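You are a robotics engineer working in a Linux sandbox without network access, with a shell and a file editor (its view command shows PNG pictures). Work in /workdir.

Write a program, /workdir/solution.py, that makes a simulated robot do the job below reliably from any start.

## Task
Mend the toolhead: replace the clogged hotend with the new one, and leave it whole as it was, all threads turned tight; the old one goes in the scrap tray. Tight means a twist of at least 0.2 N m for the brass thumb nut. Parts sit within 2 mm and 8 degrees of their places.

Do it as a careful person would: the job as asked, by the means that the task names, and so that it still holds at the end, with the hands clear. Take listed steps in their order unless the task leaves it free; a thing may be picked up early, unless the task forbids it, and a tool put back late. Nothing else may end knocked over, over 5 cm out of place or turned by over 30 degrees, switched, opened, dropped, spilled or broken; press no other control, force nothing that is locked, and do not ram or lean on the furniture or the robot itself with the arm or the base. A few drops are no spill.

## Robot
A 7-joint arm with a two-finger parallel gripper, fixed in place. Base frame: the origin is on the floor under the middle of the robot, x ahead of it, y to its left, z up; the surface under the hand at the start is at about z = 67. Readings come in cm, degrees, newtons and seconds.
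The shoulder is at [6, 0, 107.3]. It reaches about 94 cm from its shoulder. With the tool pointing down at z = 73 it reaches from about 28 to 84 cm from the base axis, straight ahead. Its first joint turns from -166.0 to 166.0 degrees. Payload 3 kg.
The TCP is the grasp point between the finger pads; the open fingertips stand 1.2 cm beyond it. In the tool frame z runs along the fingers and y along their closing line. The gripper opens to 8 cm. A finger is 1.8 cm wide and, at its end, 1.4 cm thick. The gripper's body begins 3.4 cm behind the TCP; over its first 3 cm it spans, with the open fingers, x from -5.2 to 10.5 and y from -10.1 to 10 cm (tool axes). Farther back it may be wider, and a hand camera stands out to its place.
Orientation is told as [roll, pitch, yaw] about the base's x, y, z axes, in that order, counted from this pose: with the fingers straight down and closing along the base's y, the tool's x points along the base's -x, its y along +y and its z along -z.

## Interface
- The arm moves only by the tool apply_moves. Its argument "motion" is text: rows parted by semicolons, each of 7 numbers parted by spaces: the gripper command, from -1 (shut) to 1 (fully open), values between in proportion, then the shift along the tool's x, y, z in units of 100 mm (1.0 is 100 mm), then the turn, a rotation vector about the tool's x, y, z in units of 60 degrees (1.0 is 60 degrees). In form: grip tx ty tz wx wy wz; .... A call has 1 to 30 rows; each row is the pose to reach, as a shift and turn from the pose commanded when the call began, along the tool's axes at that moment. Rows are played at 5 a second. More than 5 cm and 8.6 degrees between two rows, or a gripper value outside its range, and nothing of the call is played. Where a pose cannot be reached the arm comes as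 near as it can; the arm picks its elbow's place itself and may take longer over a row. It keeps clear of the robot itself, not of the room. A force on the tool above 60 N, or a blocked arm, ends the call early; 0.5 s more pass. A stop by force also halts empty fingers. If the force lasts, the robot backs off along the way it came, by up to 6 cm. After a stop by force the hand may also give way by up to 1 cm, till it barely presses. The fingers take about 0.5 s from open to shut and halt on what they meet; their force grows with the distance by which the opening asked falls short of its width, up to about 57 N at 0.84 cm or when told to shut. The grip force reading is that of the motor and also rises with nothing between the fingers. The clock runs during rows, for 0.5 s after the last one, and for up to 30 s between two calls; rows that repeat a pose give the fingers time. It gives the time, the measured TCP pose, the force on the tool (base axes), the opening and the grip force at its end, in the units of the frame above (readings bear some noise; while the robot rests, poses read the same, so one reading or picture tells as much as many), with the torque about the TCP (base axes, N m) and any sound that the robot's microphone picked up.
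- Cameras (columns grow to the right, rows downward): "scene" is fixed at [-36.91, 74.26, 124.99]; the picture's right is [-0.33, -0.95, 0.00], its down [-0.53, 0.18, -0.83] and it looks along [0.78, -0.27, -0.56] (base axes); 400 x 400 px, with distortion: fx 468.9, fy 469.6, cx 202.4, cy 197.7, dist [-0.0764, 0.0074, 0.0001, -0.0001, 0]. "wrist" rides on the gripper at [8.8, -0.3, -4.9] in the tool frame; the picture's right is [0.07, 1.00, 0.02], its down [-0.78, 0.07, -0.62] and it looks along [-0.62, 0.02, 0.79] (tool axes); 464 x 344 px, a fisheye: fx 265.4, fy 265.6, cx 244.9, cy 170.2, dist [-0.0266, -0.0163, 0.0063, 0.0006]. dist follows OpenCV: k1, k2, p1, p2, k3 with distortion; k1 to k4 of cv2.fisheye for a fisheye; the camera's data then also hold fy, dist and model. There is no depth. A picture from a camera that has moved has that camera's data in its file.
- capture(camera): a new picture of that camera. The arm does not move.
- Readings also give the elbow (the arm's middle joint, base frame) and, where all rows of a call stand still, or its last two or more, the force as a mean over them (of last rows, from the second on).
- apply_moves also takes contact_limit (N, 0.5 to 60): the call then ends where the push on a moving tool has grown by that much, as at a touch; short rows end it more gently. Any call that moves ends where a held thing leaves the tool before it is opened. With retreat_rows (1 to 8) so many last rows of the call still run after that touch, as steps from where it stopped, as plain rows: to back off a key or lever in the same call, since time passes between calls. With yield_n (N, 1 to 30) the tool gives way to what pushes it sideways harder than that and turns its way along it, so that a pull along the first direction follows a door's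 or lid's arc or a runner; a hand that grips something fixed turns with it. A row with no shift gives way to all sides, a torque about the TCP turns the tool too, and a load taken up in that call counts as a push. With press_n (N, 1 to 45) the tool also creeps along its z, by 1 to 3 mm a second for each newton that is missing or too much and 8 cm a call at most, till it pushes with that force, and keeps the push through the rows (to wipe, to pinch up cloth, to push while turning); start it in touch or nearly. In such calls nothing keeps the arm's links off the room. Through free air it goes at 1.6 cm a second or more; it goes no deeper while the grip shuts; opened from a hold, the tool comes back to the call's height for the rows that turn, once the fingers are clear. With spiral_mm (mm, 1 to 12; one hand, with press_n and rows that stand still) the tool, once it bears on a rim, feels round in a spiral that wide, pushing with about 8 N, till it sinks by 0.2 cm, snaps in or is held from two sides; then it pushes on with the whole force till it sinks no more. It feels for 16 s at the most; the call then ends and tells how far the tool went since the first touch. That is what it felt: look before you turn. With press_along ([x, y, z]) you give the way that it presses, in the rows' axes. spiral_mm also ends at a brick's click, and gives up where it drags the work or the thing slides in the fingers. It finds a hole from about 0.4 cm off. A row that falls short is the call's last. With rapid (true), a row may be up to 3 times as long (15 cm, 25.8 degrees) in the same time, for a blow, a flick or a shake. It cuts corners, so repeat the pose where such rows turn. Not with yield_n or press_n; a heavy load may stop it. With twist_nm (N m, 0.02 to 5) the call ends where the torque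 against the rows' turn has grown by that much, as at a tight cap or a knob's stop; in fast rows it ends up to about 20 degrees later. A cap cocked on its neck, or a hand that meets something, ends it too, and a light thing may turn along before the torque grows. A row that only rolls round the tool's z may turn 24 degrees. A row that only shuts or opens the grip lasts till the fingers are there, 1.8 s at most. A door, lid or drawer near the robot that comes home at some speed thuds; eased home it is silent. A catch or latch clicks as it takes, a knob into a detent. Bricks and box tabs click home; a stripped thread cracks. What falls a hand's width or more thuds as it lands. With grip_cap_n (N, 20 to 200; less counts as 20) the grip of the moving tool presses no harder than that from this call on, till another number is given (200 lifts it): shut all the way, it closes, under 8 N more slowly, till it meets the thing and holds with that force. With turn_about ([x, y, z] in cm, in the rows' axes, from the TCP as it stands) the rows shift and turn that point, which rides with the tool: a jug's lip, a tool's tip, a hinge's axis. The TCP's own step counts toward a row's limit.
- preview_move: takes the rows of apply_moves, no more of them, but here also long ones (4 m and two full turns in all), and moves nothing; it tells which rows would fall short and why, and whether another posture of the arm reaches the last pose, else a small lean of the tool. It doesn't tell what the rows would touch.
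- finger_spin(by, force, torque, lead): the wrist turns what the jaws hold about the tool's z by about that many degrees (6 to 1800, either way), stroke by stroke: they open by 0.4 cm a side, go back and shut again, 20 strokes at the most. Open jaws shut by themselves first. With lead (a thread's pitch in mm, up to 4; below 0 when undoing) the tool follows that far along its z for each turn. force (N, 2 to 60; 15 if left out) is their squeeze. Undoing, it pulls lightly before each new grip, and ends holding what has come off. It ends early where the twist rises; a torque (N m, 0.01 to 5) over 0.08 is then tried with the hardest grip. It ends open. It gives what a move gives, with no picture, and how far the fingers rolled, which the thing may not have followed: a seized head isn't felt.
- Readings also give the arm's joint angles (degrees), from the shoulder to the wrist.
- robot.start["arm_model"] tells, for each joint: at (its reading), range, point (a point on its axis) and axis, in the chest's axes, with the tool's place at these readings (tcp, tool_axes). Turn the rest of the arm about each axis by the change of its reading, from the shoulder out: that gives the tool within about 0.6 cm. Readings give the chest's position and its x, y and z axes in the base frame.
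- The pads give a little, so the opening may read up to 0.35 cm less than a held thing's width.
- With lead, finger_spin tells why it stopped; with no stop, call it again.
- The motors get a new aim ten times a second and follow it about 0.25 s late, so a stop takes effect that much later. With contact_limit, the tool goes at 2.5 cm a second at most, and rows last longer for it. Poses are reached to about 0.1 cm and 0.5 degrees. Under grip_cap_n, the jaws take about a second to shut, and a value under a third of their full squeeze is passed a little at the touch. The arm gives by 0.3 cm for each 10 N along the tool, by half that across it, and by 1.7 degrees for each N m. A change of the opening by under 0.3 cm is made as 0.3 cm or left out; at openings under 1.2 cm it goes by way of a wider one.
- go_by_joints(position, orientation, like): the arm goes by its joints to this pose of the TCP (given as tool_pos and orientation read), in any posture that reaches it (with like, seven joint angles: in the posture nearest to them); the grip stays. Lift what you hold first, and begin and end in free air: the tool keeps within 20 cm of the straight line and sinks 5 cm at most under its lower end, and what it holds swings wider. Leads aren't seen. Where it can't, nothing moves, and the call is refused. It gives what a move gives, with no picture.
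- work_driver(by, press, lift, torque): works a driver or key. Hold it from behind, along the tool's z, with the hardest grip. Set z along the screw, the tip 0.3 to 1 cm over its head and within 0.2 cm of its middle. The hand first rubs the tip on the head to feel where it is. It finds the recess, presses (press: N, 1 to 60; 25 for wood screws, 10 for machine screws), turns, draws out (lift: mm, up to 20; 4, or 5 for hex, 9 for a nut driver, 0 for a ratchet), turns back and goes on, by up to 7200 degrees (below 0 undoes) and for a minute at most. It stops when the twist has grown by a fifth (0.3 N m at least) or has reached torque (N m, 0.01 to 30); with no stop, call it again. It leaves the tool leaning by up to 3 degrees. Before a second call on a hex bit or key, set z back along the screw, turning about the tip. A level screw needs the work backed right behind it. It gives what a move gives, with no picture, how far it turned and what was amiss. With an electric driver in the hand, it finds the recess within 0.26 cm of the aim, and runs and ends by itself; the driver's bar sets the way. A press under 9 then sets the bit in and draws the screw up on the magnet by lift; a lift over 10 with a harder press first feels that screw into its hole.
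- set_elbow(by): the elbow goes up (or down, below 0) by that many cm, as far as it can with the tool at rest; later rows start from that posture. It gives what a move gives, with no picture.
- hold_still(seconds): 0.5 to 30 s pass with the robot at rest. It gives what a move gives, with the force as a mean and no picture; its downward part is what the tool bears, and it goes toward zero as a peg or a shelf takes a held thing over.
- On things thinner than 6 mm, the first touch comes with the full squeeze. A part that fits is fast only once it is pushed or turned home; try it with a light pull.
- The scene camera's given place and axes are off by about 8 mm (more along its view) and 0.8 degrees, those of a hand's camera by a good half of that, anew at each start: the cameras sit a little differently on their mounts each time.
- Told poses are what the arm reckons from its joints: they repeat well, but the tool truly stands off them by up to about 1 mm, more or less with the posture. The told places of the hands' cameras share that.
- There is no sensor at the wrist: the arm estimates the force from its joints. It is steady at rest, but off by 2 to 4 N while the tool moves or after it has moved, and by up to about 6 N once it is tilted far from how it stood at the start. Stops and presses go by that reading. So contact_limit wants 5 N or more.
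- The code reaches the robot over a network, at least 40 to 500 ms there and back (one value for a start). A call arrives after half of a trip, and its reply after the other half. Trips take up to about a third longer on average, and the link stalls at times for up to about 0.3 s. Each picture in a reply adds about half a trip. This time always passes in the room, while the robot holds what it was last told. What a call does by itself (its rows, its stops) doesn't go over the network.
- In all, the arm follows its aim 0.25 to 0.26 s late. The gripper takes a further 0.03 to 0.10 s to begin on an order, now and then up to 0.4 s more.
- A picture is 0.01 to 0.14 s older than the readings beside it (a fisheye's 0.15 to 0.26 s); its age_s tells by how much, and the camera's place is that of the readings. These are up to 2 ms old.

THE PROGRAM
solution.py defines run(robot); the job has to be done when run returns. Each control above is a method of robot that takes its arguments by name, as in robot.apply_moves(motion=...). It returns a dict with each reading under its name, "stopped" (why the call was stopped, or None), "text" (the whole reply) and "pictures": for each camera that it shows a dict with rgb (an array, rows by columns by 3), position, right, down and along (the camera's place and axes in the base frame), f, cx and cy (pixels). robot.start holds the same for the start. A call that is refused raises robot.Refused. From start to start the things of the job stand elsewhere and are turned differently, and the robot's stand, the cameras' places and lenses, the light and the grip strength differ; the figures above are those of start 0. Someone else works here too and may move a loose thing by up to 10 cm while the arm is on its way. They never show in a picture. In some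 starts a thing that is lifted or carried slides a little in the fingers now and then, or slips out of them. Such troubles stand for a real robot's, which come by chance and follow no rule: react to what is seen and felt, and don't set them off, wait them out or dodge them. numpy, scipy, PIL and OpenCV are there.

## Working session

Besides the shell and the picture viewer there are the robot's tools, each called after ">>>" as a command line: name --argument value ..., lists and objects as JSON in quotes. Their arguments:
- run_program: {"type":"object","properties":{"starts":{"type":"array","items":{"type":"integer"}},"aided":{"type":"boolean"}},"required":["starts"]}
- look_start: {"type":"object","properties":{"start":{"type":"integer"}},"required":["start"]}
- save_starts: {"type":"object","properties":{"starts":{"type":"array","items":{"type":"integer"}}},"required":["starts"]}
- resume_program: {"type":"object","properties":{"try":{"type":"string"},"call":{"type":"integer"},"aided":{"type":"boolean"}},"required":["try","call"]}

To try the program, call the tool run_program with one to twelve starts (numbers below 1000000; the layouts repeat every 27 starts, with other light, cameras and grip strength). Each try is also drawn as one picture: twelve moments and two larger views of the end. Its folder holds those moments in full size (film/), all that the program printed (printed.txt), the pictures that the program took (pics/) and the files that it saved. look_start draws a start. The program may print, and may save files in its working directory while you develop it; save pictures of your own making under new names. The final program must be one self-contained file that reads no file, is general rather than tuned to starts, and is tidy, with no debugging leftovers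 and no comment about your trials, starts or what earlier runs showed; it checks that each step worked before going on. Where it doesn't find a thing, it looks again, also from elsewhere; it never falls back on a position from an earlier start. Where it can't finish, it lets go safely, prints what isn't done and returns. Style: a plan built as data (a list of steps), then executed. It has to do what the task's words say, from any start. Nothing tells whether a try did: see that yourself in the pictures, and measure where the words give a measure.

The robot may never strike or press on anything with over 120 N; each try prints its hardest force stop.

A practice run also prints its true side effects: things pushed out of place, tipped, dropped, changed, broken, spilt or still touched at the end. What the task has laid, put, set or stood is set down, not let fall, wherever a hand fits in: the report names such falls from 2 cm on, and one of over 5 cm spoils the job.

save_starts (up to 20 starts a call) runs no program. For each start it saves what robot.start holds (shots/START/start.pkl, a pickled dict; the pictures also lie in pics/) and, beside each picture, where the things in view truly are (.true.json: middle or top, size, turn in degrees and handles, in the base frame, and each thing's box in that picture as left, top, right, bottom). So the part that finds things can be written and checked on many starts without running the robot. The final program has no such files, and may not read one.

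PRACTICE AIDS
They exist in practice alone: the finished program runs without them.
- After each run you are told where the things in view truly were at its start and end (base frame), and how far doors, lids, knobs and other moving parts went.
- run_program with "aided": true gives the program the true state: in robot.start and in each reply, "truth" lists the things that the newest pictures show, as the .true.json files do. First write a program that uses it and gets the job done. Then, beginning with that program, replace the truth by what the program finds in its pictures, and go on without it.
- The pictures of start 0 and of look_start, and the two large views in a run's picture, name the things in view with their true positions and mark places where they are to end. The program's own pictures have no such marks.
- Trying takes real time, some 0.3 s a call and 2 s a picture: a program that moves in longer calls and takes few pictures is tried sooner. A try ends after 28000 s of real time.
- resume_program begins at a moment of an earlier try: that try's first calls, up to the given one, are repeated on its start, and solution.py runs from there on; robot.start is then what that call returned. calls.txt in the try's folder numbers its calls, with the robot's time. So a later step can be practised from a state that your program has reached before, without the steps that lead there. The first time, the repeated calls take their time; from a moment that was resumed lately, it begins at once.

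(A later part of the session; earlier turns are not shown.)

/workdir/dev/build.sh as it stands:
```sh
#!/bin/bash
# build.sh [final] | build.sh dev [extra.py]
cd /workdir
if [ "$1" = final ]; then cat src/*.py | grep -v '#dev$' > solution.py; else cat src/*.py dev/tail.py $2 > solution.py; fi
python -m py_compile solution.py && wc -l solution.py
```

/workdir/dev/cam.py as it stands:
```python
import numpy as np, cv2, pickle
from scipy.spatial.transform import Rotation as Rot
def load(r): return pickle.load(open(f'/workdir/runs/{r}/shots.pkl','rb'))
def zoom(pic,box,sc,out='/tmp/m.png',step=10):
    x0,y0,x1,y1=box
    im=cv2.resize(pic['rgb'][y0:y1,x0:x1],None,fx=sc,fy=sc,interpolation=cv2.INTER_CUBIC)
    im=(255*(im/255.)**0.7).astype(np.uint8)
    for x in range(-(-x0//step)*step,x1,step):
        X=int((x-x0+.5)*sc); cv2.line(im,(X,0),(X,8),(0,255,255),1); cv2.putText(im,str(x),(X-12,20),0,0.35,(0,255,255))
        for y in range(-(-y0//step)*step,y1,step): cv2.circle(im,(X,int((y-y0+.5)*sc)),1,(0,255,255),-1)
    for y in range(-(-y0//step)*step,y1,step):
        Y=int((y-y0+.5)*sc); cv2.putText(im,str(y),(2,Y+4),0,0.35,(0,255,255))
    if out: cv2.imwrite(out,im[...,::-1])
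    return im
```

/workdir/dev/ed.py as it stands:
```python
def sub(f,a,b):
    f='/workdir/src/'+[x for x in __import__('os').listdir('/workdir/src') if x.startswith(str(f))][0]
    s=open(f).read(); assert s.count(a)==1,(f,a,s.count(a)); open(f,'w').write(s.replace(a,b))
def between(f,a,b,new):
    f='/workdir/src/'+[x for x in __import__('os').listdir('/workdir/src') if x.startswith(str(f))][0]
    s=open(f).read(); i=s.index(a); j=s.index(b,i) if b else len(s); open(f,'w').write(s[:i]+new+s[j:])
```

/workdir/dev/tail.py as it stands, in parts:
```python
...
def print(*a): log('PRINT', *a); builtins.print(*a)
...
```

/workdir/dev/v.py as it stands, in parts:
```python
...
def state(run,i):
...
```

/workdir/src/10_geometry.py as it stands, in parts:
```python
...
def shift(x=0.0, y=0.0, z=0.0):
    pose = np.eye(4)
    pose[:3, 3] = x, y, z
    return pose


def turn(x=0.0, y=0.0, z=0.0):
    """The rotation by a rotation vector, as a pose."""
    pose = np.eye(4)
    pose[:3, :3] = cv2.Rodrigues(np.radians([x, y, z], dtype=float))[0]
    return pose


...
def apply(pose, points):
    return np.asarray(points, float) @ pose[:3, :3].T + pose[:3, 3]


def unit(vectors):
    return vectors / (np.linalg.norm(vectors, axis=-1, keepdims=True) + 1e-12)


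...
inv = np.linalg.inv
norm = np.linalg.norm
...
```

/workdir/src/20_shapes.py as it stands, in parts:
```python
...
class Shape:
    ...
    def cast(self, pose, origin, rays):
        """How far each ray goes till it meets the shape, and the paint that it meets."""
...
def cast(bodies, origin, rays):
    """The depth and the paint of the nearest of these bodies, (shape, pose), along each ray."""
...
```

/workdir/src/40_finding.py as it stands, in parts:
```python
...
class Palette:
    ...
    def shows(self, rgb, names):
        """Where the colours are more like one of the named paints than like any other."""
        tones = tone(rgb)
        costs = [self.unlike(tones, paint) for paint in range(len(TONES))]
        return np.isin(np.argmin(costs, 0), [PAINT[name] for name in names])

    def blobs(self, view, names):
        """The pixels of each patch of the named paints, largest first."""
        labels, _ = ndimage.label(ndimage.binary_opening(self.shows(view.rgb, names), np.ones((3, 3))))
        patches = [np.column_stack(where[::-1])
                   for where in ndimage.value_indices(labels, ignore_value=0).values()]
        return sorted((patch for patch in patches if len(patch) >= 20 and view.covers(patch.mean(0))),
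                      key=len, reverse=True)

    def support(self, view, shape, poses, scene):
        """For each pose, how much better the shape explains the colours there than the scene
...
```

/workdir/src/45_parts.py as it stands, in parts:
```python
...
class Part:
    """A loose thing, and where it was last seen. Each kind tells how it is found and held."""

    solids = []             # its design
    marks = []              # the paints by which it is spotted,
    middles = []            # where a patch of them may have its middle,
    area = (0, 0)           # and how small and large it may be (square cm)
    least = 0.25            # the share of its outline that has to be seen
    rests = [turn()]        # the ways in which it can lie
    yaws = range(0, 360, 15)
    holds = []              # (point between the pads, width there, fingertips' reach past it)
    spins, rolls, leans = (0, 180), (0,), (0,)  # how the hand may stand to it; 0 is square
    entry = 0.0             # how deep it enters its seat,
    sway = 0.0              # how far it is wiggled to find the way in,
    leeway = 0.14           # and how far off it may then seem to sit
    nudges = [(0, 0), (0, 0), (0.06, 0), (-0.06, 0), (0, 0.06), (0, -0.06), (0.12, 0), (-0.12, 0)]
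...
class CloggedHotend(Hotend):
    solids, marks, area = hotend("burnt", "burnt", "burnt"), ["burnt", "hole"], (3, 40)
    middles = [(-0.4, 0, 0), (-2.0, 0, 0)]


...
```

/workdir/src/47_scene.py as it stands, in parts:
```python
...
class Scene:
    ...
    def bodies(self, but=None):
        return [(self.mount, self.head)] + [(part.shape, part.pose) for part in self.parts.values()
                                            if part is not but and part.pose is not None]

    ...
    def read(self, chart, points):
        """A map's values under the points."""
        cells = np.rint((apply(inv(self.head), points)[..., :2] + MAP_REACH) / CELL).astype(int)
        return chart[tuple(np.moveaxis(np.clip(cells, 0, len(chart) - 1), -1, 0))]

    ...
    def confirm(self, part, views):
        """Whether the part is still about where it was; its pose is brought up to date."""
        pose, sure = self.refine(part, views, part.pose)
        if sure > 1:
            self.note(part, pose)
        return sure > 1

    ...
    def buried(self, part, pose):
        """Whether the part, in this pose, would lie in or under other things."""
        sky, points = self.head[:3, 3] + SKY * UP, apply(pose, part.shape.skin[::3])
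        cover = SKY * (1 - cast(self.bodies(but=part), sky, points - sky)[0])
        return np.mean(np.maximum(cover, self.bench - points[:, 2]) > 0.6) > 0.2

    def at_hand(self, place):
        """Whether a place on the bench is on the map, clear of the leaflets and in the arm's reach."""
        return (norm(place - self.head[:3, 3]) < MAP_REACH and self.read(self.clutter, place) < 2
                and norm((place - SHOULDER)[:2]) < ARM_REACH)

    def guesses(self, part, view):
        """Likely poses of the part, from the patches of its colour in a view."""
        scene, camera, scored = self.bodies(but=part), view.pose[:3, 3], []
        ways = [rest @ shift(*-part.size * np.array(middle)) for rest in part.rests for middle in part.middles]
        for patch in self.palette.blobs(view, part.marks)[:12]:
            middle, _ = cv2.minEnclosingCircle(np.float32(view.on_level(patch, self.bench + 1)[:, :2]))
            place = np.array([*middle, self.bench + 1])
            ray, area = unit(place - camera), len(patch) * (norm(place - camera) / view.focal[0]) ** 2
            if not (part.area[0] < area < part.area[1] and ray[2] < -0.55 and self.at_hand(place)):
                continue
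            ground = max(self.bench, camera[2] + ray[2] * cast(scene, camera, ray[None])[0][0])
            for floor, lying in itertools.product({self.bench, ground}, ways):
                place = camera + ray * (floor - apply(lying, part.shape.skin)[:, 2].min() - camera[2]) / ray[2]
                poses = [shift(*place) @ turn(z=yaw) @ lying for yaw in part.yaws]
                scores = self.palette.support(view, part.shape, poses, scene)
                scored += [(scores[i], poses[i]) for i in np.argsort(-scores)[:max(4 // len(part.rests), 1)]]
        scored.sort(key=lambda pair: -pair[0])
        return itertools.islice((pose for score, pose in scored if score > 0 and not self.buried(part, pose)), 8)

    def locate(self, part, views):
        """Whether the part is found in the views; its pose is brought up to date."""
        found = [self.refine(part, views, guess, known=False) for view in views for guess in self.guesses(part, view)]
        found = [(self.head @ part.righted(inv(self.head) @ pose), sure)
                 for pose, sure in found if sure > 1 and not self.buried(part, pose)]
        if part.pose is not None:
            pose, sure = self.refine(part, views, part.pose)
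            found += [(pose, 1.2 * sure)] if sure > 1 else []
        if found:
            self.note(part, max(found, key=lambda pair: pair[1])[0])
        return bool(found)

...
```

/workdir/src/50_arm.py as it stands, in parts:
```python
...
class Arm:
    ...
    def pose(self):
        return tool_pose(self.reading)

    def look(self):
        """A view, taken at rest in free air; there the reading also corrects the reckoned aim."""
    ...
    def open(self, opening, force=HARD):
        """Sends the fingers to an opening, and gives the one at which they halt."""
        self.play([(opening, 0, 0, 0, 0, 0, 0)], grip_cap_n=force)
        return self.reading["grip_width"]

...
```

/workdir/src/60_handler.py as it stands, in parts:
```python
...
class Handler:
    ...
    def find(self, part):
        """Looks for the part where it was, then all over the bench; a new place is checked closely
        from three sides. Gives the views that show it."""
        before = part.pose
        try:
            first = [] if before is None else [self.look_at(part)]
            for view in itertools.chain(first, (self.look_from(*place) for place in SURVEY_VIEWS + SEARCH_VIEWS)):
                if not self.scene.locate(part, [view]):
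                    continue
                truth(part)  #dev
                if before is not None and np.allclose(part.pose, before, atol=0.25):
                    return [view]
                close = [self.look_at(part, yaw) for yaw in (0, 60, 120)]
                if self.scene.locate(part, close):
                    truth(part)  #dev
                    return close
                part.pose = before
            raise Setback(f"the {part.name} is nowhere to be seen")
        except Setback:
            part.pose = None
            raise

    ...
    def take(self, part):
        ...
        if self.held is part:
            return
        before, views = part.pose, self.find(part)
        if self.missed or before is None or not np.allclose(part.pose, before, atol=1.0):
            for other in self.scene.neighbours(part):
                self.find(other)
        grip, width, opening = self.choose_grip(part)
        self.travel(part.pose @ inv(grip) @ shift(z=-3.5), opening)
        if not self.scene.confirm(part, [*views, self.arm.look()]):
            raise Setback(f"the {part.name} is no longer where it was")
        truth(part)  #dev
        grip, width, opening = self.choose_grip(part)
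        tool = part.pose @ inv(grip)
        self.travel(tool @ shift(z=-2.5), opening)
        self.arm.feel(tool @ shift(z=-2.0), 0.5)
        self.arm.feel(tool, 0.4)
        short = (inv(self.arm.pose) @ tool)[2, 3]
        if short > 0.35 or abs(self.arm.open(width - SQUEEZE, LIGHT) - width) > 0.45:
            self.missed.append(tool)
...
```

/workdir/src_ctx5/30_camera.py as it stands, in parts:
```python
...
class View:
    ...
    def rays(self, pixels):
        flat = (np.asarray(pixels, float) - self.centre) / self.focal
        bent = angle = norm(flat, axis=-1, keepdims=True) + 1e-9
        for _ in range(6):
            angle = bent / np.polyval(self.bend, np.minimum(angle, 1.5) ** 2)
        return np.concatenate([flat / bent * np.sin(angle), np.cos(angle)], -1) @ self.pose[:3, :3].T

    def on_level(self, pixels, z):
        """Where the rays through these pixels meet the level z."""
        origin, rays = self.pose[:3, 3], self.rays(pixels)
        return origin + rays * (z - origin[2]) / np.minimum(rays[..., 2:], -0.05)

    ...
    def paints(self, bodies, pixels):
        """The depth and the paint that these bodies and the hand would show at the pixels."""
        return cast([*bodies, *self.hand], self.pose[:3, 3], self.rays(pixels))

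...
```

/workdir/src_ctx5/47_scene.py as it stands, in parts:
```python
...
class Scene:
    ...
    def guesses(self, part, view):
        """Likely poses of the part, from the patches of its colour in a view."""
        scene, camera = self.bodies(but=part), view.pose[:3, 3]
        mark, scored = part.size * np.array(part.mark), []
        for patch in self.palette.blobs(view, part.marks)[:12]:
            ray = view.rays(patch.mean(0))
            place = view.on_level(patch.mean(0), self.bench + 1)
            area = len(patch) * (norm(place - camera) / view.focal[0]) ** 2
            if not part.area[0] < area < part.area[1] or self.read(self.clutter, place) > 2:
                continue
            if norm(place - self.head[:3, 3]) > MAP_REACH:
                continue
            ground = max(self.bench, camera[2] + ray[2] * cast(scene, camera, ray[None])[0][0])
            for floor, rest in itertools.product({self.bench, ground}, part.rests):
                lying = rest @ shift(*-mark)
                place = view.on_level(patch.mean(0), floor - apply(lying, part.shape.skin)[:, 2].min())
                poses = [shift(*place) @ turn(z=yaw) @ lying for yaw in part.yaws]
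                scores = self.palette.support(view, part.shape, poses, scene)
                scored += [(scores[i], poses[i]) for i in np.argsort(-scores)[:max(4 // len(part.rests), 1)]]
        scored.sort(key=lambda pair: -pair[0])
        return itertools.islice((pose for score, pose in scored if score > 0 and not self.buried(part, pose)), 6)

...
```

```bash
cd /workdir && cat dev/tail.py; cat dev/evalfind.py; cat dev/v.py; ls runs | tail -30
```

```text
# ======================= development only =======================
import pickle, time as _time, traceback, builtins
np.set_printoptions(linewidth=250, precision=2, suppress=True)
DEV = dict(t=0, truth={}, shots=[], job=None, n=0)
_LOG = open('log.txt', 'w')
def log(*a):
    f = lambda x: f'{x:.2f}' if isinstance(x, (float, np.floating)) else str(x).replace('\n', '')
    _LOG.write(f"{DEV['t']:6.1f} " + ' '.join(f(x) for x in a) + '\n'); _LOG.flush()
def print(*a): log('PRINT', *a); builtins.print(*a)
def keep(pic, arm):
    p = dict(pic); j = DEV['job']; sc = j.scene
    p.update(tag=str(DEV['t']), truth=DEV['all'], p=arm.pose[:3, 3], R=arm.pose[:3, :3], w=arm.reading['grip_width'], eye=arm.eye)
    if sc: p.update(head=sc.head, size=sc.size, tones=sc.palette.tones.copy(), poses={k: v.pose for k, v in sc.parts.items()}, held=j.held and j.held.name, grip=j.grip,
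                    tray=sc.parts['scrap tray'].solids if 'scrap tray' in sc.parts else None)
    DEV['shots'].append(p); log('shot', len(DEV['shots']) - 1)
_N = {'shroud': ('fan shroud', .75), 'right nut': ('brass thumb nut', .915), 'left nut': ('brass thumb nut', .915), 'new hotend': ('new hotend', 0), 'clogged hotend': ('clogged hotend', 0), 'scrap tray': ('scrap tray', 1.3)}
def truth(part):
    name, z = _N[part.name]; sc = DEV['job'].scene; c = apply(part.pose, [0, 0, z * part.size]); H = inv(sc.head)
    ts = [t for t in DEV['all'] or [] if t['name'] == name and 'centre' in t]
    tilt = angle_between(part.pose[:3, 2], UP)
    if not ts: return log('  est', part.name, apply(H, c), 'yaw', heading((H @ part.pose)[:, 0]), 'tilt', tilt)
    t = min(ts, key=lambda t: norm(c - t['centre']))
    log('  est', part.name, apply(H, c), 'true', apply(H, t['centre']), 'err', H[:3, :3] @ (c - t['centre']), 'dyaw', wrap(heading(part.pose[:, 0]) - t['yaw'] - 90), 'tilt', tilt, t['foot_top_z'])
def nutz(): return [(t['foot_top_z'][0], t['yaw']) for t in DEV['all'] or [] if t['name'] == 'brass thumb nut']
class Spy:
    def __init__(s, r): s.r = r; s.start = r.start; s.Refused = r.Refused; DEV['all'] = r.start.get('truth')
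    def __getattr__(s, name):
        def call(**kw):
            try: l = getattr(s.r, name)(**kw)
            except s.Refused as e: log('REFUSED', name, e, kw); raise
            DEV['all'] = l.get('truth'); DEV['n'] += 1
            if 'tool_pos' in l:
                DEV['t'] = l['time_s']; j = DEV['job']
                t = [x for x in l['text'].split('\n') if not x.startswith(('chest', 'elbow', 'joint', 'time_s', 'tool_pos', 'orientation', 'wrist_force', 'torque', 'grip_width', 'grasp_force', 'mean'))]
                T = (inv(j.scene.head) if j.scene else np.eye(4)) @ tool_pose(l); y, tl = yaw_and_tilt(T)
                log('    .', DEV['n'], name[:5], T[:3, 3], f'{wrap(y):.1f}', tl[:2].round(1), 'F', l['wrist_force'], 'T', l['torque'][2], 'w', l['grip_width'], l['grasp_force'], np.round(l['joint angles']).astype(int), l['stopped'] or '', ' / '.join(t)[:200])
            return l
        return call
_run = run
def run(robot):
    c0 = _time.process_time()
    try: _run(Spy(robot))
    except Exception: log(traceback.format_exc().replace('\n', ' | ')); raise
    finally:
        log('cpu', _time.process_time() - c0); pickle.dump(DEV['shots'], open('shots.pkl', 'wb')); sc = DEV['job'].scene
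        if sc: np.savez_compressed('map.npz', bare=sc.bare, clutter=sc.clutter, heights=sc.heights())
# evalfind.py RUNGLOB [names] : single-view locate without prior, against truth
import os; os.environ['OMP_NUM_THREADS']=os.environ['OPENBLAS_NUM_THREADS']='1'
exec(open('/workdir/dev/v.py').read())
import collections, multiprocessing
N={'shroud':('fan shroud',.75),'right nut':('brass thumb nut',.915),'left nut':('brass thumb nut',.915),'new hotend':('new hotend',0),'clogged hotend':('clogged hotend',0),'scrap tray':('scrap tray',1.3)}
names=sys.argv[2].split(',') if len(sys.argv)>2 else list(N)
def one(run):
    out=[]; S=shots(run); cnt=collections.Counter()
    for i,p in enumerate(S):
        if not p.get('tray') or not p['truth']: continue
        v,sc=state(run,i); H=inv(sc.head)
        def err(part):
            ts=things(p['truth'],N[part.name][0]); c=apply(part.pose,[0,0,N[part.name][1]*part.size])
            return min([norm(c-t['centre']) for t in ts],default=0)
        stale=[n for n,q in sc.parts.items() if q.pose is not None and err(q)>1]
        for name in names:
            part=sc.parts[name]
            if p['held']==name or set(stale)-{name}: continue
            ts=things(p['truth'],N[name][0])
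            if 'nut' in name:
                o=sc.parts['left nut' if name[0]=='r' else 'right nut']
                if o.pose is None: continue
                ts=[t for t in ts if norm(o.pose[:3,3]-t['centre'])>2.2]
            if len(ts)!=1: continue
            c=np.array(ts[0]['centre']); l=apply(H,c)
            if part.seat is not None and norm(l[:2]-part.seat[:2,3])<0.5: continue
            px=v.project(c); d=norm(c-v.pose[:3,3])
            if not v.covers(px,40) or d>36 or d<10 or np.isfinite(v.paints([],px[None])[0][0]) or (v.pose[2,3]-c[2])/d<0.6: continue
            key=(name,tuple(np.round(l/2))); cnt[key]+=1
            if cnt[key]>(2 if name=='scrap tray' else 4): continue
            keep=part.pose; part.pose=None; t=time.time(); ok=sc.locate(part,[v])
            e=norm(apply(part.pose,[0,0,N[name][1]*part.size])-c) if ok else -1
            out.append((run,i,name,round(e,2),round(d),l.round(1),time.time()-t)); part.pose=keep
    _C.clear(); return out
runs=sorted(os.path.basename(d) for d in glob.glob(f'/workdir/runs/{sys.argv[1]}_start*'))
with multiprocessing.Pool(2) as P: R=sum(P.map(one,runs,1),[])
pickle.dump(R,open('/tmp/evalfind.pkl','wb'))
for n in names:
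    e=np.array([r[3] for r in R if r[2]==n]); print(n,len(e),'none',(e<0).sum(),'good',((e>=0)&(e<0.7)).sum(),'near',((e>=0.7)&(e<3)).sum(),'false',(e>=3).sum(),'t',round(np.mean([r[6] for r in R if r[2]==n]),2))
import sys,glob,time; sys.path.insert(0,'/workdir/dev')
from cam import *; from mont import mont
for _f in sorted(glob.glob('/workdir/src/*.py')): exec(compile(open(_f).read(),_f,'exec'))
np.set_printoptions(linewidth=250,precision=2,suppress=True)
def tp(p):
    T=np.eye(4); T[:3,:3]=p['R']; T[:3,3]=p['p']; return T
def mk(p,eye=None):
    v=View(p,hand(tp(p),p['w']),p.get('eye',np.eye(4)) if eye is None else eye); v.tool=tp(p); v.pic=p; return v
def draw(v,bodies,others=(),sc=3,reach=2,crop=True,handm=False):
    im=cv2.resize(np.clip(v.rgb,0,255).astype(np.uint8),None,fx=sc,fy=sc,interpolation=cv2.INTER_CUBIC); P=[]
    if handm:
        g=np.stack(np.meshgrid(np.arange(0,464,4),np.arange(0,344,4)),-1).reshape(-1,2)
        for q in g[(v.paints([],g)[1]==1)|~v.covers(g)]: cv2.circle(im,tuple(int((a+.5)*sc) for a in q),1,(255,0,255),-1)
    for b in bodies:
        pts,n,seen,cl=v.edges(b,[*bodies,*others],reach,3.0); px=v.project(apply(b[1],pts)); P.append(px)
        for a,s,c in zip(px,seen,cl):
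            A=tuple(int((q+.5)*sc) for q in a); B=tuple(int((q+.5)*sc) for q in s)
            if c>0.4: cv2.line(im,A,B,(255,255,0),1)
            cv2.circle(im,A,1,(0,255,0) if c>0.4 and norm(a-s)<1 else (255,0,0) if c>0.4 else (0,120,255),-1)
    if crop and P and len(np.vstack(P)):
        P=np.vstack(P); lo=np.maximum(P.min(0)-12,0)*sc; hi=(P.max(0)+12)*sc; im=im[int(lo[1]):int(hi[1]),int(lo[0]):int(hi[0])]
    return im
def things(tr,name): return [t for t in (tr or []) if t['name']==name and 'centre' in t]
def eyeof(e): return shift(*e[:3])@turn(*e[3:6])
import pickle
def log(*a): 
    if VERB: print(*a)
VERB=False
def truth(*a): pass
_C={}
def shots(run):
    if run not in _C: _C[run]=pickle.load(open(f'/workdir/runs/{run}/shots.pkl','rb'))
    return _C[run]
def state(run,i):
    p=shots(run)[i]; v=mk(p); pal=Palette(v)
    if 'head' not in p: return v,None
    pal.tones[:len(p['tones'])]=p['tones']; sc=Scene(p['head'],p['size'],pal)
    if p['tray']:
        t=Tray('scrap tray',(10,10,2.6)); t.solids=p['tray']; t.shape=Shape(t.solids); sc.parts['scrap tray']=t
    for k,q in p['poses'].items(): sc.parts[k].pose=q
    try: m=np.load(f'/workdir/runs/{run}/map.npz'); sc.bare,sc.clutter=m['bare'],m['clutter']
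    except Exception: pass
    return v,sc
031_start211
031_start221
031_start224
031_start23
031_start25
031_start26
032_start540
032_start541
032_start542
032_start543
032_start544
032_start545
032_start546
032_start547
032_start548
032_start549
032_start550
032_start551
033_start15
033_start19
033_start2
033_start211
033_start213
033_start221
033_start224
033_start226
033_start23
033_start237
033_start238
033_start26
```

```bash
cd /workdir && cp -r src src_ctx6 && python - <<'E'
exec(open('dev/ed.py').read())
sub(60,"""                if before is not None and np.allclose(part.pose, before, atol=0.25):""","""                if before is not None and np.allclose(part.pose, before, atol=0.25) and not self.missed:""")
sub(60,"""        if not self.scene.confirm(part, [*views, self.arm.look()]):
""","""        if not self.scene.confirm(part, [*views, self.arm.look()]):
            self.missed.append(part.pose @ inv(grip))
""")
between(47,"    def guesses(self, part, view):","    def locate(",'''    def spots(self, part, view):
        """For each patch of the part's colour in a view, the ray to it and the floors it may lie on."""
        camera = view.pose[:3, 3]
        for patch in self.palette.blobs(view, part.marks)[:12]:
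            (depth,), _ = view.paints(self.bodies(but=part), [patch.mean(0)])
            for floor in {self.bench, max(self.bench, camera[2] - abs(view.rays(patch.mean(0))[2]) * depth)}:
                middle, _ = cv2.minEnclosingCircle(np.float32(view.on_level(patch, floor + 1)[:, :2]))
                place = np.array([*middle, floor + 1])
                ray, area = unit(place - camera), len(patch) * (norm(place - camera) / view.focal[0]) ** 2
                if part.area[0] < area < part.area[1] and ray[2] < -0.55 and self.at_hand(place):
                    yield ray, floor

    def guesses(self, part, view):
        """Likely poses of the part in a view, the likeliest first."""
        scene, camera, scored = self.bodies(but=part), view.pose[:3, 3], []
        ways = [rest @ shift(*-part.size * np.array(middle)) for rest in part.rests for middle in part.middles]
        for (ray, floor), lying in itertools.product(self.spots(part, view), ways):
            place = camera + ray * (floor - apply(lying, part.shape.skin)[:, 2].min() - camera[2]) / ray[2]
            poses = [shift(*place) @ turn(z=yaw) @ lying for yaw in part.yaws]
            scores = self.palette.support(view, part.shape, poses, scene)
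            scored += [(scores[i], poses[i]) for i in np.argsort(-scores)[:max(4 // len(part.rests), 1)]]
        scored.sort(key=lambda pair: -pair[0])
        return itertools.islice((pose for score, pose in scored if score > 0 and not self.buried(part, pose)), 8)

''')
sub(47,"""            (depth,), _ = view.paints(self.bodies(but=part), [patch.mean(0)])
            for floor in {self.bench, max(self.bench, camera[2] - abs(view.rays(patch.mean(0))[2]) * depth)}:""","""            ray = view.rays(patch.mean(0))
            (depth,), _ = cast(self.bodies(but=part), camera, ray[None])
            for floor in {self.bench, max(self.bench, camera[2] - abs(ray[2]) * depth)}:""")
E
timeout 560 python dev/evalfind.py '03[13]'
```

```text
shroud 85 none 3 good 78 near 3 false 1 t 0.5
right nut 178 none 5 good 169 near 4 false 0 t 0.74
left nut 134 none 2 good 123 near 9 false 0 t 0.74
new hotend 114 none 3 good 106 near 4 false 1 t 0.31
clogged hotend 71 none 4 good 55 near 7 false 5 t 0.71
scrap tray 48 none 2 good 38 near 8 false 0 t 0.49
```

```bash
cd /workdir && python - <<'E'
import pickle
R=pickle.load(open('/tmp/evalfind.pkl','rb'))
for r in R:
    if not 0<=r[3]<0.7: print(r[:6])
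E
cat dev/evaltriple.py; dev/build.sh dev
```

```text
('031_start18', 34, 'right nut', -1, 14, array([ -8.9, -10. ,   1. ]))
('031_start19', 34, 'shroud', -1, 20, array([-14.9,   0.1,   0.8]))
('031_start19', 36, 'left nut', -1, 24, array([-9.8,  9.1,  1. ]))
('031_start19', 37, 'shroud', -1, 14, array([-14.9,   0.1,   0.8]))
('031_start19', 46, 'right nut', np.float64(1.33), 16, array([-13.8,  -0.6,   1. ]))
('031_start19', 99, 'clogged hotend', np.float64(0.83), 32, array([ 0.6, 17.9,  1.6]))
('031_start2', 21, 'left nut', np.float64(1.15), 16, array([-8.9,  9. ,  1. ]))
('031_start2', 74, 'right nut', np.float64(0.84), 14, array([-9.2, -8.9,  1. ]))
('031_start2', 89, 'left nut', np.float64(0.78), 15, array([-8.2, 10.1,  1.2]))
('031_start2', 98, 'left nut', -1, 15, array([-10. ,   7.8,   1.2]))
('031_start20', 18, 'new hotend', np.float64(0.84), 24, array([ 9.5, -7.8,  1.1]))
('031_start20', 22, 'new hotend', np.float64(0.79), 24, array([ 9.5, -7.8,  1.1]))
('031_start20', 43, 'new hotend', np.float64(4.21), 11, array([14.1, -1.5,  1.1]))
('031_start20', 78, 'clogged hotend', np.float64(13.54), 28, array([-1.2, 17.7,  1.5]))
('031_start21', 19, 'scrap tray', np.float64(1.31), 23, array([-8. , 15.6,  1.4]))
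('031_start21', 26, 'clogged hotend', -1, 15, array([ 0.2, 14.4,  1.4]))
('031_start21', 66, 'left nut', np.float64(0.89), 15, array([-8.9,  3.5,  1.3]))
('031_start221', 21, 'scrap tray', np.float64(0.7), 14, array([-0.3, 14.4,  1.3]))
('031_start221', 30, 'clogged hotend', np.float64(3.55), 15, array([-6.6, 10.2,  0.9]))
('031_start224', 124, 'shroud', np.float64(1.52), 28, array([ 4.4, -5.2,  4. ]))
('031_start224', 125, 'shroud', np.float64(4.21), 28, array([ 4.4, -5.2,  4. ]))
('031_start224', 126, 'shroud', np.float64(1.53), 28, array([ 4.4, -5.2,  4. ]))
('031_start224', 127, 'shroud', np.float64(1.37), 28, array([ 4.4, -5.2,  4. ]))
('031_start25', 29, 'scrap tray', np.float64(1.01), 15, array([ 0.4, 15.1,  1.2]))
('031_start25', 38, 'right nut', -1, 19, array([-9.2, -8.9,  0.7]))
('031_start25', 42, 'right nut', -1, 15, array([-9.1, -8.9,  0.7]))
('031_start25', 86, 'right nut', np.float64(0.85), 13, array([-9.5, -8. ,  1. ]))
('031_start26', 29, 'scrap tray', -1, 17, array([ 2. , 19.6,  1.4]))
('031_start26', 30, 'scrap tray', np.float64(1.64), 19, array([ 2. , 19.6,  1.4]))
('033_start19', 19, 'shroud', -1, 21, array([-6.5,  0.4,  1.7]))
('033_start19', 71, 'clogged hotend', np.float64(0.9), 14, array([ 0.5, 18.2,  1.6]))
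('033_start19', 72, 'clogged hotend', np.float64(1.55), 14, array([ 0.5, 18.2,  1.6]))
('033_start211', 20, 'left nut', np.float64(1.28), 16, array([-9.8,  8.9,  1. ]))
('033_start211', 23, 'new hotend', -1, 16, array([ -9.2, -10.8,   1.2]))
('033_start211', 25, 'clogged hotend', -1, 30, array([0.1, 1.7, 2.7]))
('033_start211', 26, 'clogged hotend', np.float64(32.98), 32, array([0.1, 1.7, 2.7]))
('033_start211', 30, 'clogged hotend', np.float64(38.71), 34, array([0.1, 1.7, 2.7]))
('033_start211', 35, 'new hotend', -1, 18, array([ -9.2, -10.8,   1.2]))
('033_start211', 39, 'scrap tray', np.float64(1.23), 12, array([-0.7, 18.9,  1.4]))
('033_start213', 15, 'scrap tray', np.float64(1.02), 14, array([ 5.2, 15.4,  1.4]))
('033_start213', 17, 'left nut', np.float64(0.71), 19, array([-9.8,  8.9,  0.8]))
('033_start213', 21, 'right nut', -1, 19, array([-9.8, -9.1,  0.8]))
('033_start213', 21, 'left nut', np.float64(0.7), 19, array([-9.8,  8.9,  0.8]))
('033_start213', 22, 'new hotend', -1, 22, array([  7.8, -16.2,   1. ]))
('033_start221', 18, 'left nut', np.float64(0.74), 19, array([-8.6, 11.7,  0.8]))
('033_start221', 29, 'right nut', np.float64(0.99), 19, array([-9. , -9. ,  0.8]))
('033_start221', 31, 'left nut', np.float64(0.71), 23, array([-15.1,   6.1,   1. ]))
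('033_start224', 33, 'clogged hotend', np.float64(1.63), 23, array([7.7, 8.2, 0.9]))
('033_start224', 36, 'clogged hotend', np.float64(1.35), 13, array([7.7, 8.2, 0.9]))
('033_start226', 15, 'scrap tray', np.float64(0.95), 16, array([ 2.9, 16.6,  1.4]))
('033_start226', 17, 'new hotend', np.float64(1.01), 27, array([  5.6, -16.4,   1.2]))
('033_start226', 62, 'clogged hotend', np.float64(19.58), 30, array([ 3.1, 16.7,  1.6]))
('033_start237', 48, 'scrap tray', -1, 18, array([-7.8, 15.4,  1.3]))
('033_start237', 54, 'scrap tray', np.float64(0.83), 27, array([-7.8, 15.4,  1.3]))
('033_start26', 16, 'new hotend', np.float64(0.72), 26, array([  0.6, -18.2,   1.2]))
('033_start26', 22, 'clogged hotend', np.float64(1.31), 16, array([ 6.3, 10.8,  1.2]))
('033_start26', 23, 'clogged hotend', -1, 15, array([ 6.3, 10.8,  1.2]))
('033_start26', 24, 'clogged hotend', -1, 15, array([ 6.3, 10.8,  1.2]))
('033_start26', 59, 'right nut', -1, 35, array([-17.,  -8.,   1.]))
('033_start26', 94, 'left nut', np.float64(0.82), 14, array([-9.9, 10. ,  1.3]))
('033_start26', 109, 'clogged hotend', np.float64(0.8), 30, array([ 2.1, 18.5,  1.6]))
import os; os.environ['OMP_NUM_THREADS']=os.environ['OPENBLAS_NUM_THREADS']='1'
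exec(open('/workdir/dev/v.py').read())
N={'shroud':('fan shroud',.75),'right nut':('brass thumb nut',.915),'left nut':('brass thumb nut',.915),'new hotend':('new hotend',0),'clogged hotend':('clogged hotend',0),'scrap tray':('scrap tray',1.3)}
names=sys.argv[2].split(',') if len(sys.argv)>2 else list(N)
def one(run):
    out=[]; S=shots(run)
    for i in range(12,len(S)-2):
        p=S[i]
        if not p.get('tray') or not p['truth']: continue
        H=inv(p['head']); ys=[yaw_and_tilt(H@tp(S[i+k]))[0] for k in range(3)]
        if max(abs(wrap(np.array(ys)-[0,60,120])))>6: continue
        vs=[state(run,i+k)[0] for k in range(3)]; sc=state(run,i)[1]
        mid=np.mean([S[i+k]['p'] for k in range(3)],0)
        part=min((q for q in sc.parts.values() if q.pose is not None and q.name!=p['held']),key=lambda q:norm((q.pose[:3,3]-mid)[:2])+abs(mid[2]-sc.bench-6-q.shape.radius))
        if part.name not in names: continue
        part.pose=None; ok=sc.locate(part,vs); ts=things(S[i+2]['truth'],N[part.name][0])+things(S[i]['truth'],N[part.name][0])
        if not ts: continue
        t=min(ts,key=lambda t:norm((mid-t['centre'])[:2]))
        out.append((run,i,part.name,round(norm(apply(part.pose,[0,0,N[part.name][1]*part.size])-t['centre']),2) if ok else -1,apply(H,t['centre']).round(1), round(sc.refine(part,vs,part.pose)[1],1) if ok else 0))
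    _C.clear(); return out
runs=sorted(os.path.basename(d) for d in glob.glob(f'/workdir/runs/{sys.argv[1]}_start*'))
with multiprocessing.Pool(2) as P: R=sum(P.map(one,runs,1),[])
for n in names: print(n,[float(r[3]) for r in R if r[2]==n],'\n   sure',[float(r[5]) for r in R if r[2]==n])
for r in R:
    if r[3]<0 or r[3]>0.45: print(*r)
1581 solution.py
```

```bash
cd /workdir && cat dev/mont.py | head -30; cat > /tmp/a.py <<'E'
exec(open('/workdir/dev/v.py').read())
ims=[]
for run,i in [('033_start26',22),('033_start26',23),('033_start26',24),('033_start224',33),('033_start224',36),('031_start221',30),('031_start21',26),('033_start19',72)]:
    v,sc=state(run,i); part=sc.parts['clogged hotend']
    m=ndimage.binary_opening(sc.palette.shows(v.rgb,part.marks),np.ones((3,3)))
    im=np.clip(v.rgb,0,255).astype(np.uint8).copy()
    e=m&~ndimage.binary_erosion(m); im[e]=(0,255,0)
    ims.append(im)
im=np.vstack([np.hstack(ims[:4]),np.hstack(ims[4:])]); cv2.imwrite('/tmp/m.png',im[...,::-1])
E
python /tmp/a.py
```

```text
import sys,pickle,numpy as np,cv2
from PIL import Image
def mont(ims,cols,out,scale=1.0):
    ims=[cv2.resize(i,None,fx=scale,fy=scale,interpolation=cv2.INTER_CUBIC if scale>1 else cv2.INTER_AREA) for i in ims]
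    h=max(i.shape[0] for i in ims); w=max(i.shape[1] for i in ims)
    rows=-(-len(ims)//cols); M=np.zeros((rows*h,cols*w,3),np.uint8)
    for k,i in enumerate(ims):
        if i.ndim==2: i=np.dstack([i]*3)
        M[(k//cols)*h:(k//cols)*h+i.shape[0],(k%cols)*w:(k%cols)*w+i.shape[1]]=i
    Image.fromarray(M).save(out)
if __name__=='__main__':
    S=pickle.load(open(sys.argv[1]+'/shots.pkl','rb'))
    idx=eval(sys.argv[2]); sc=float(sys.argv[3]); cols=int(sys.argv[4])
    crop=eval(sys.argv[5]) if len(sys.argv)>5 else (0,0,999,999)
    mont([S[i]['rgb'][crop[1]:crop[3],crop[0]:crop[2]] for i in idx],cols,'/tmp/m.png',sc)
    print([(i,S[i]['tag']) for i in idx])
```

View /tmp/m.png

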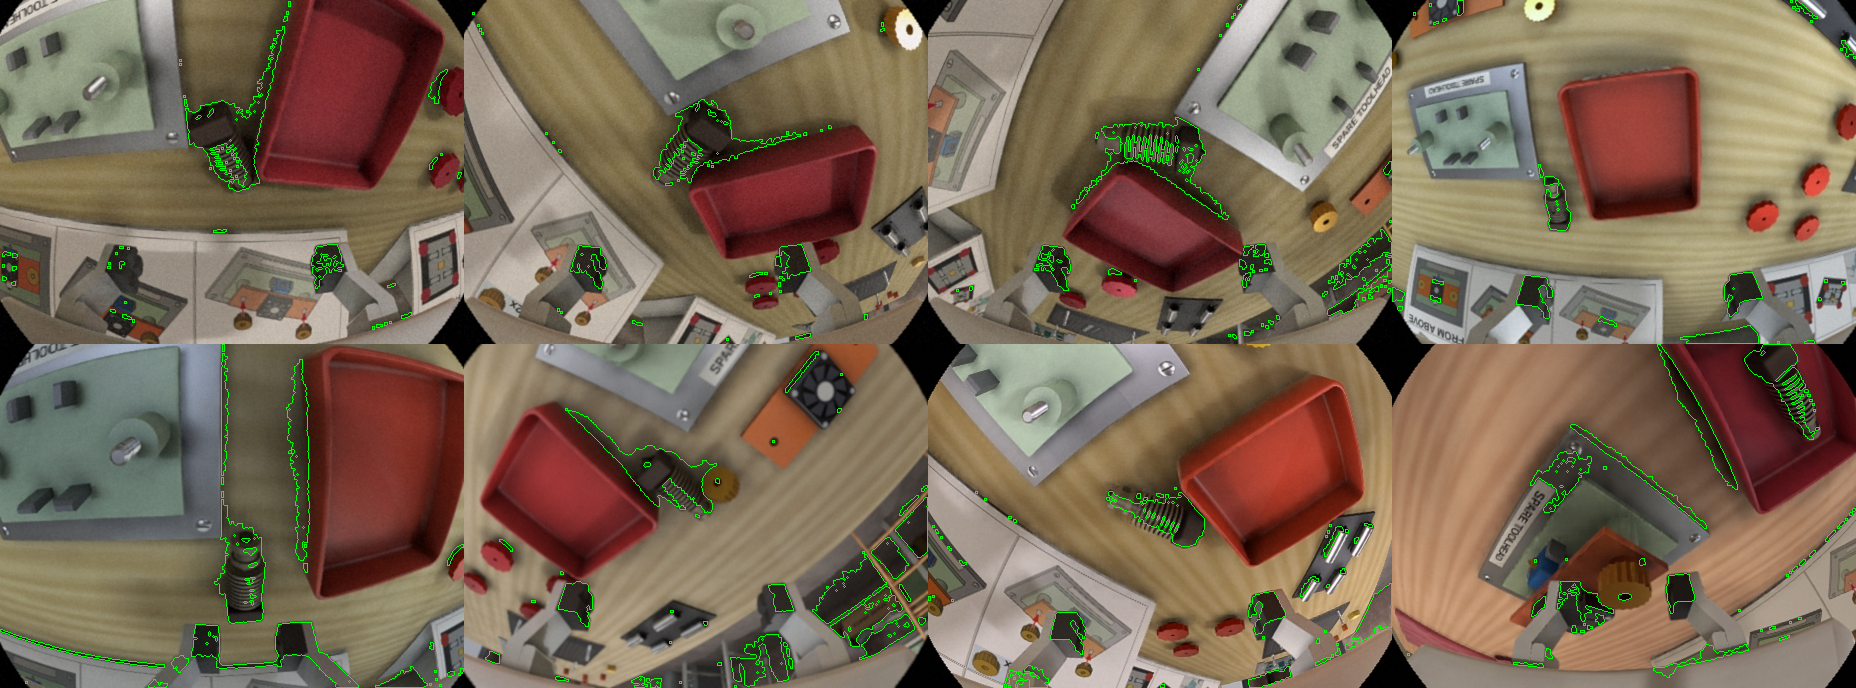

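```bash
cd /workdir && python - <<'E'
exec(open('dev/ed.py').read())
between(40,"    def blobs(self, view, names):","        patches = [",'''    def blobs(self, view, names, thinnest=0):
        """The pixels of each patch of the named paints, largest first, rid of strips thinner
        than so many pixels."""
        marked = np.uint8(ndimage.binary_opening(self.shows(view.rgb, names), np.ones((3, 3))))
        for operation, width in ((cv2.MORPH_CLOSE, thinnest / 3), (cv2.MORPH_OPEN, thinnest)):
            disc = cv2.getStructuringElement(cv2.MORPH_ELLIPSE, (int(width) | 1,) * 2)
            marked = cv2.morphologyEx(marked, operation, disc)
        labels, _ = ndimage.label(marked)
''')
sub(47,"""        for patch in self.palette.blobs(view, part.marks)[:12]:
            ray =""","""        thinnest = part.stout * view.focal[0] / (camera[2] - self.bench)
        for patch in self.palette.blobs(view, part.marks, thinnest)[:12]:
            ray =""")
sub(45,"""    area = (0, 0)           # and how small and large it may be (square cm)
""","""    area = (0, 0)           # how small and large it may be (square cm),
    stout = 0.0             # and how thick it has to be to be told from shadows
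""")
sub(45,"""    middles = [(-0.4, 0, 0), (-2.0, 0, 0)]
""","""    middles, stout = [(-0.4, 0, 0), (-1.2, 0, 0), (-2.0, 0, 0)], 1.2
""")
E
timeout 560 python dev/evalfind.py '03[13]' 'clogged hotend'; python - <<'E'
import pickle
R=pickle.load(open('/tmp/evalfind.pkl','rb'))
for r in R:
    if not 0<=r[3]<0.7: print(r[:6])
E
sed -i 's/\["burnt", "hole"\], (3, 40)/["burnt", "hole", "black"], (3, 40)/' src/45_parts.py;  timeout 560 python dev/evalfind.py '03[13]' 'clogged hotend'; python - <<'E'
import pickle
R=pickle.load(open('/tmp/evalfind.pkl','rb'))
for r in R:
    if not 0<=r[3]<0.7: print(r[:6])
E
```

```text
clogged hotend 71 none 4 good 57 near 8 false 2 t 0.75
('031_start18', 79, 'clogged hotend', np.float64(0.74), 29, array([ 1.4, 15.8,  1.5]))
('031_start19', 99, 'clogged hotend', np.float64(0.7), 32, array([ 0.6, 17.9,  1.6]))
('031_start20', 78, 'clogged hotend', np.float64(0.97), 28, array([-1.2, 17.7,  1.5]))
('031_start21', 26, 'clogged hotend', np.float64(1.88), 15, array([ 0.2, 14.4,  1.4]))
('031_start21', 27, 'clogged hotend', np.float64(2.27), 15, array([ 0.2, 14.4,  1.4]))
('031_start221', 28, 'clogged hotend', -1, 15, array([-6.6, 10.2,  0.9]))
('031_start221', 29, 'clogged hotend', np.float64(2.55), 15, array([-6.6, 10.2,  0.9]))
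('033_start19', 71, 'clogged hotend', np.float64(0.71), 14, array([ 0.5, 18.2,  1.6]))
('033_start211', 24, 'clogged hotend', -1, 17, array([0.1, 1.7, 2.7]))
('033_start211', 25, 'clogged hotend', -1, 30, array([0.1, 1.7, 2.7]))
('033_start211', 26, 'clogged hotend', np.float64(33.79), 32, array([0.1, 1.7, 2.7]))
('033_start211', 30, 'clogged hotend', np.float64(35.8), 34, array([0.1, 1.7, 2.7]))
('033_start224', 39, 'clogged hotend', -1, 15, array([ 4.5, 12.7,  1.3]))
('033_start237', 48, 'clogged hotend', np.float64(0.98), 18, array([-7.5, 15.5,  1.5]))
clogged hotend 71 none 3 good 55 near 7 false 6 t 0.8
('031_start18', 79, 'clogged hotend', np.float64(0.74), 29, array([ 1.4, 15.8,  1.5]))
('031_start19', 95, 'clogged hotend', np.float64(23.27), 35, array([ 0.6, 17.9,  1.6]))
('031_start19', 99, 'clogged hotend', np.float64(0.7), 32, array([ 0.6, 17.9,  1.6]))
('031_start20', 78, 'clogged hotend', np.float64(13.46), 28, array([-1.2, 17.7,  1.5]))
('031_start21', 24, 'clogged hotend', np.float64(20.12), 23, array([ 0.2, 14.4,  1.4]))
('031_start21', 26, 'clogged hotend', np.float64(1.88), 15, array([ 0.2, 14.4,  1.4]))
('031_start21', 27, 'clogged hotend', np.float64(2.27), 15, array([ 0.2, 14.4,  1.4]))
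('031_start21', 34, 'clogged hotend', np.float64(13.72), 15, array([-8.6, 15.4,  1.6]))
('031_start221', 28, 'clogged hotend', -1, 15, array([-6.6, 10.2,  0.9]))
('031_start221', 29, 'clogged hotend', np.float64(2.55), 15, array([-6.6, 10.2,  0.9]))
('033_start19', 71, 'clogged hotend', np.float64(0.71), 14, array([ 0.5, 18.2,  1.6]))
('033_start211', 25, 'clogged hotend', -1, 30, array([0.1, 1.7, 2.7]))
('033_start211', 26, 'clogged hotend', np.float64(34.12), 32, array([0.1, 1.7, 2.7]))
('033_start211', 30, 'clogged hotend', np.float64(36.68), 34, array([0.1, 1.7, 2.7]))
('033_start224', 39, 'clogged hotend', -1, 15, array([ 4.5, 12.7,  1.3]))
('033_start237', 48, 'clogged hotend', np.float64(0.98), 18, array([-7.5, 15.5,  1.5]))
```

```bash
cd /workdir && sed -i 's/\["burnt", "hole", "black"\], (3, 40)/["burnt", "hole"], (3, 40)/' src/45_parts.py; timeout 560 python dev/evaltriple.py '03[13]' 'clogged hotend'; dev/build.sh dev
```

```text
clogged hotend [0.07, 0.22, 0.18, 0.13, 0.17, 0.17, 0.29, 0.03, -1.0, -1.0, 0.12, 0.07, 0.1, 0.06, 0.04, -1.0, -1.0, 0.04, 0.03, 0.08] 
   sure [2.2, 1.7, 2.4, 1.6, 2.1, 1.8, 1.3, 2.4, 0.0, 0.0, 2.3, 2.5, 3.0, 2.2, 1.0, 0.0, 0.0, 1.0, 2.2, 1.4]
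033_start211 27 clogged hotend -1 [0.1 1.7 2.7] 0
033_start211 31 clogged hotend -1 [0.1 1.7 2.7] 0
033_start23 48 clogged hotend -1 [ 1.4 19.8  1.4] 0
033_start23 53 clogged hotend -1 [ 1.4 19.8  1.4] 0
1588 solution.py
```

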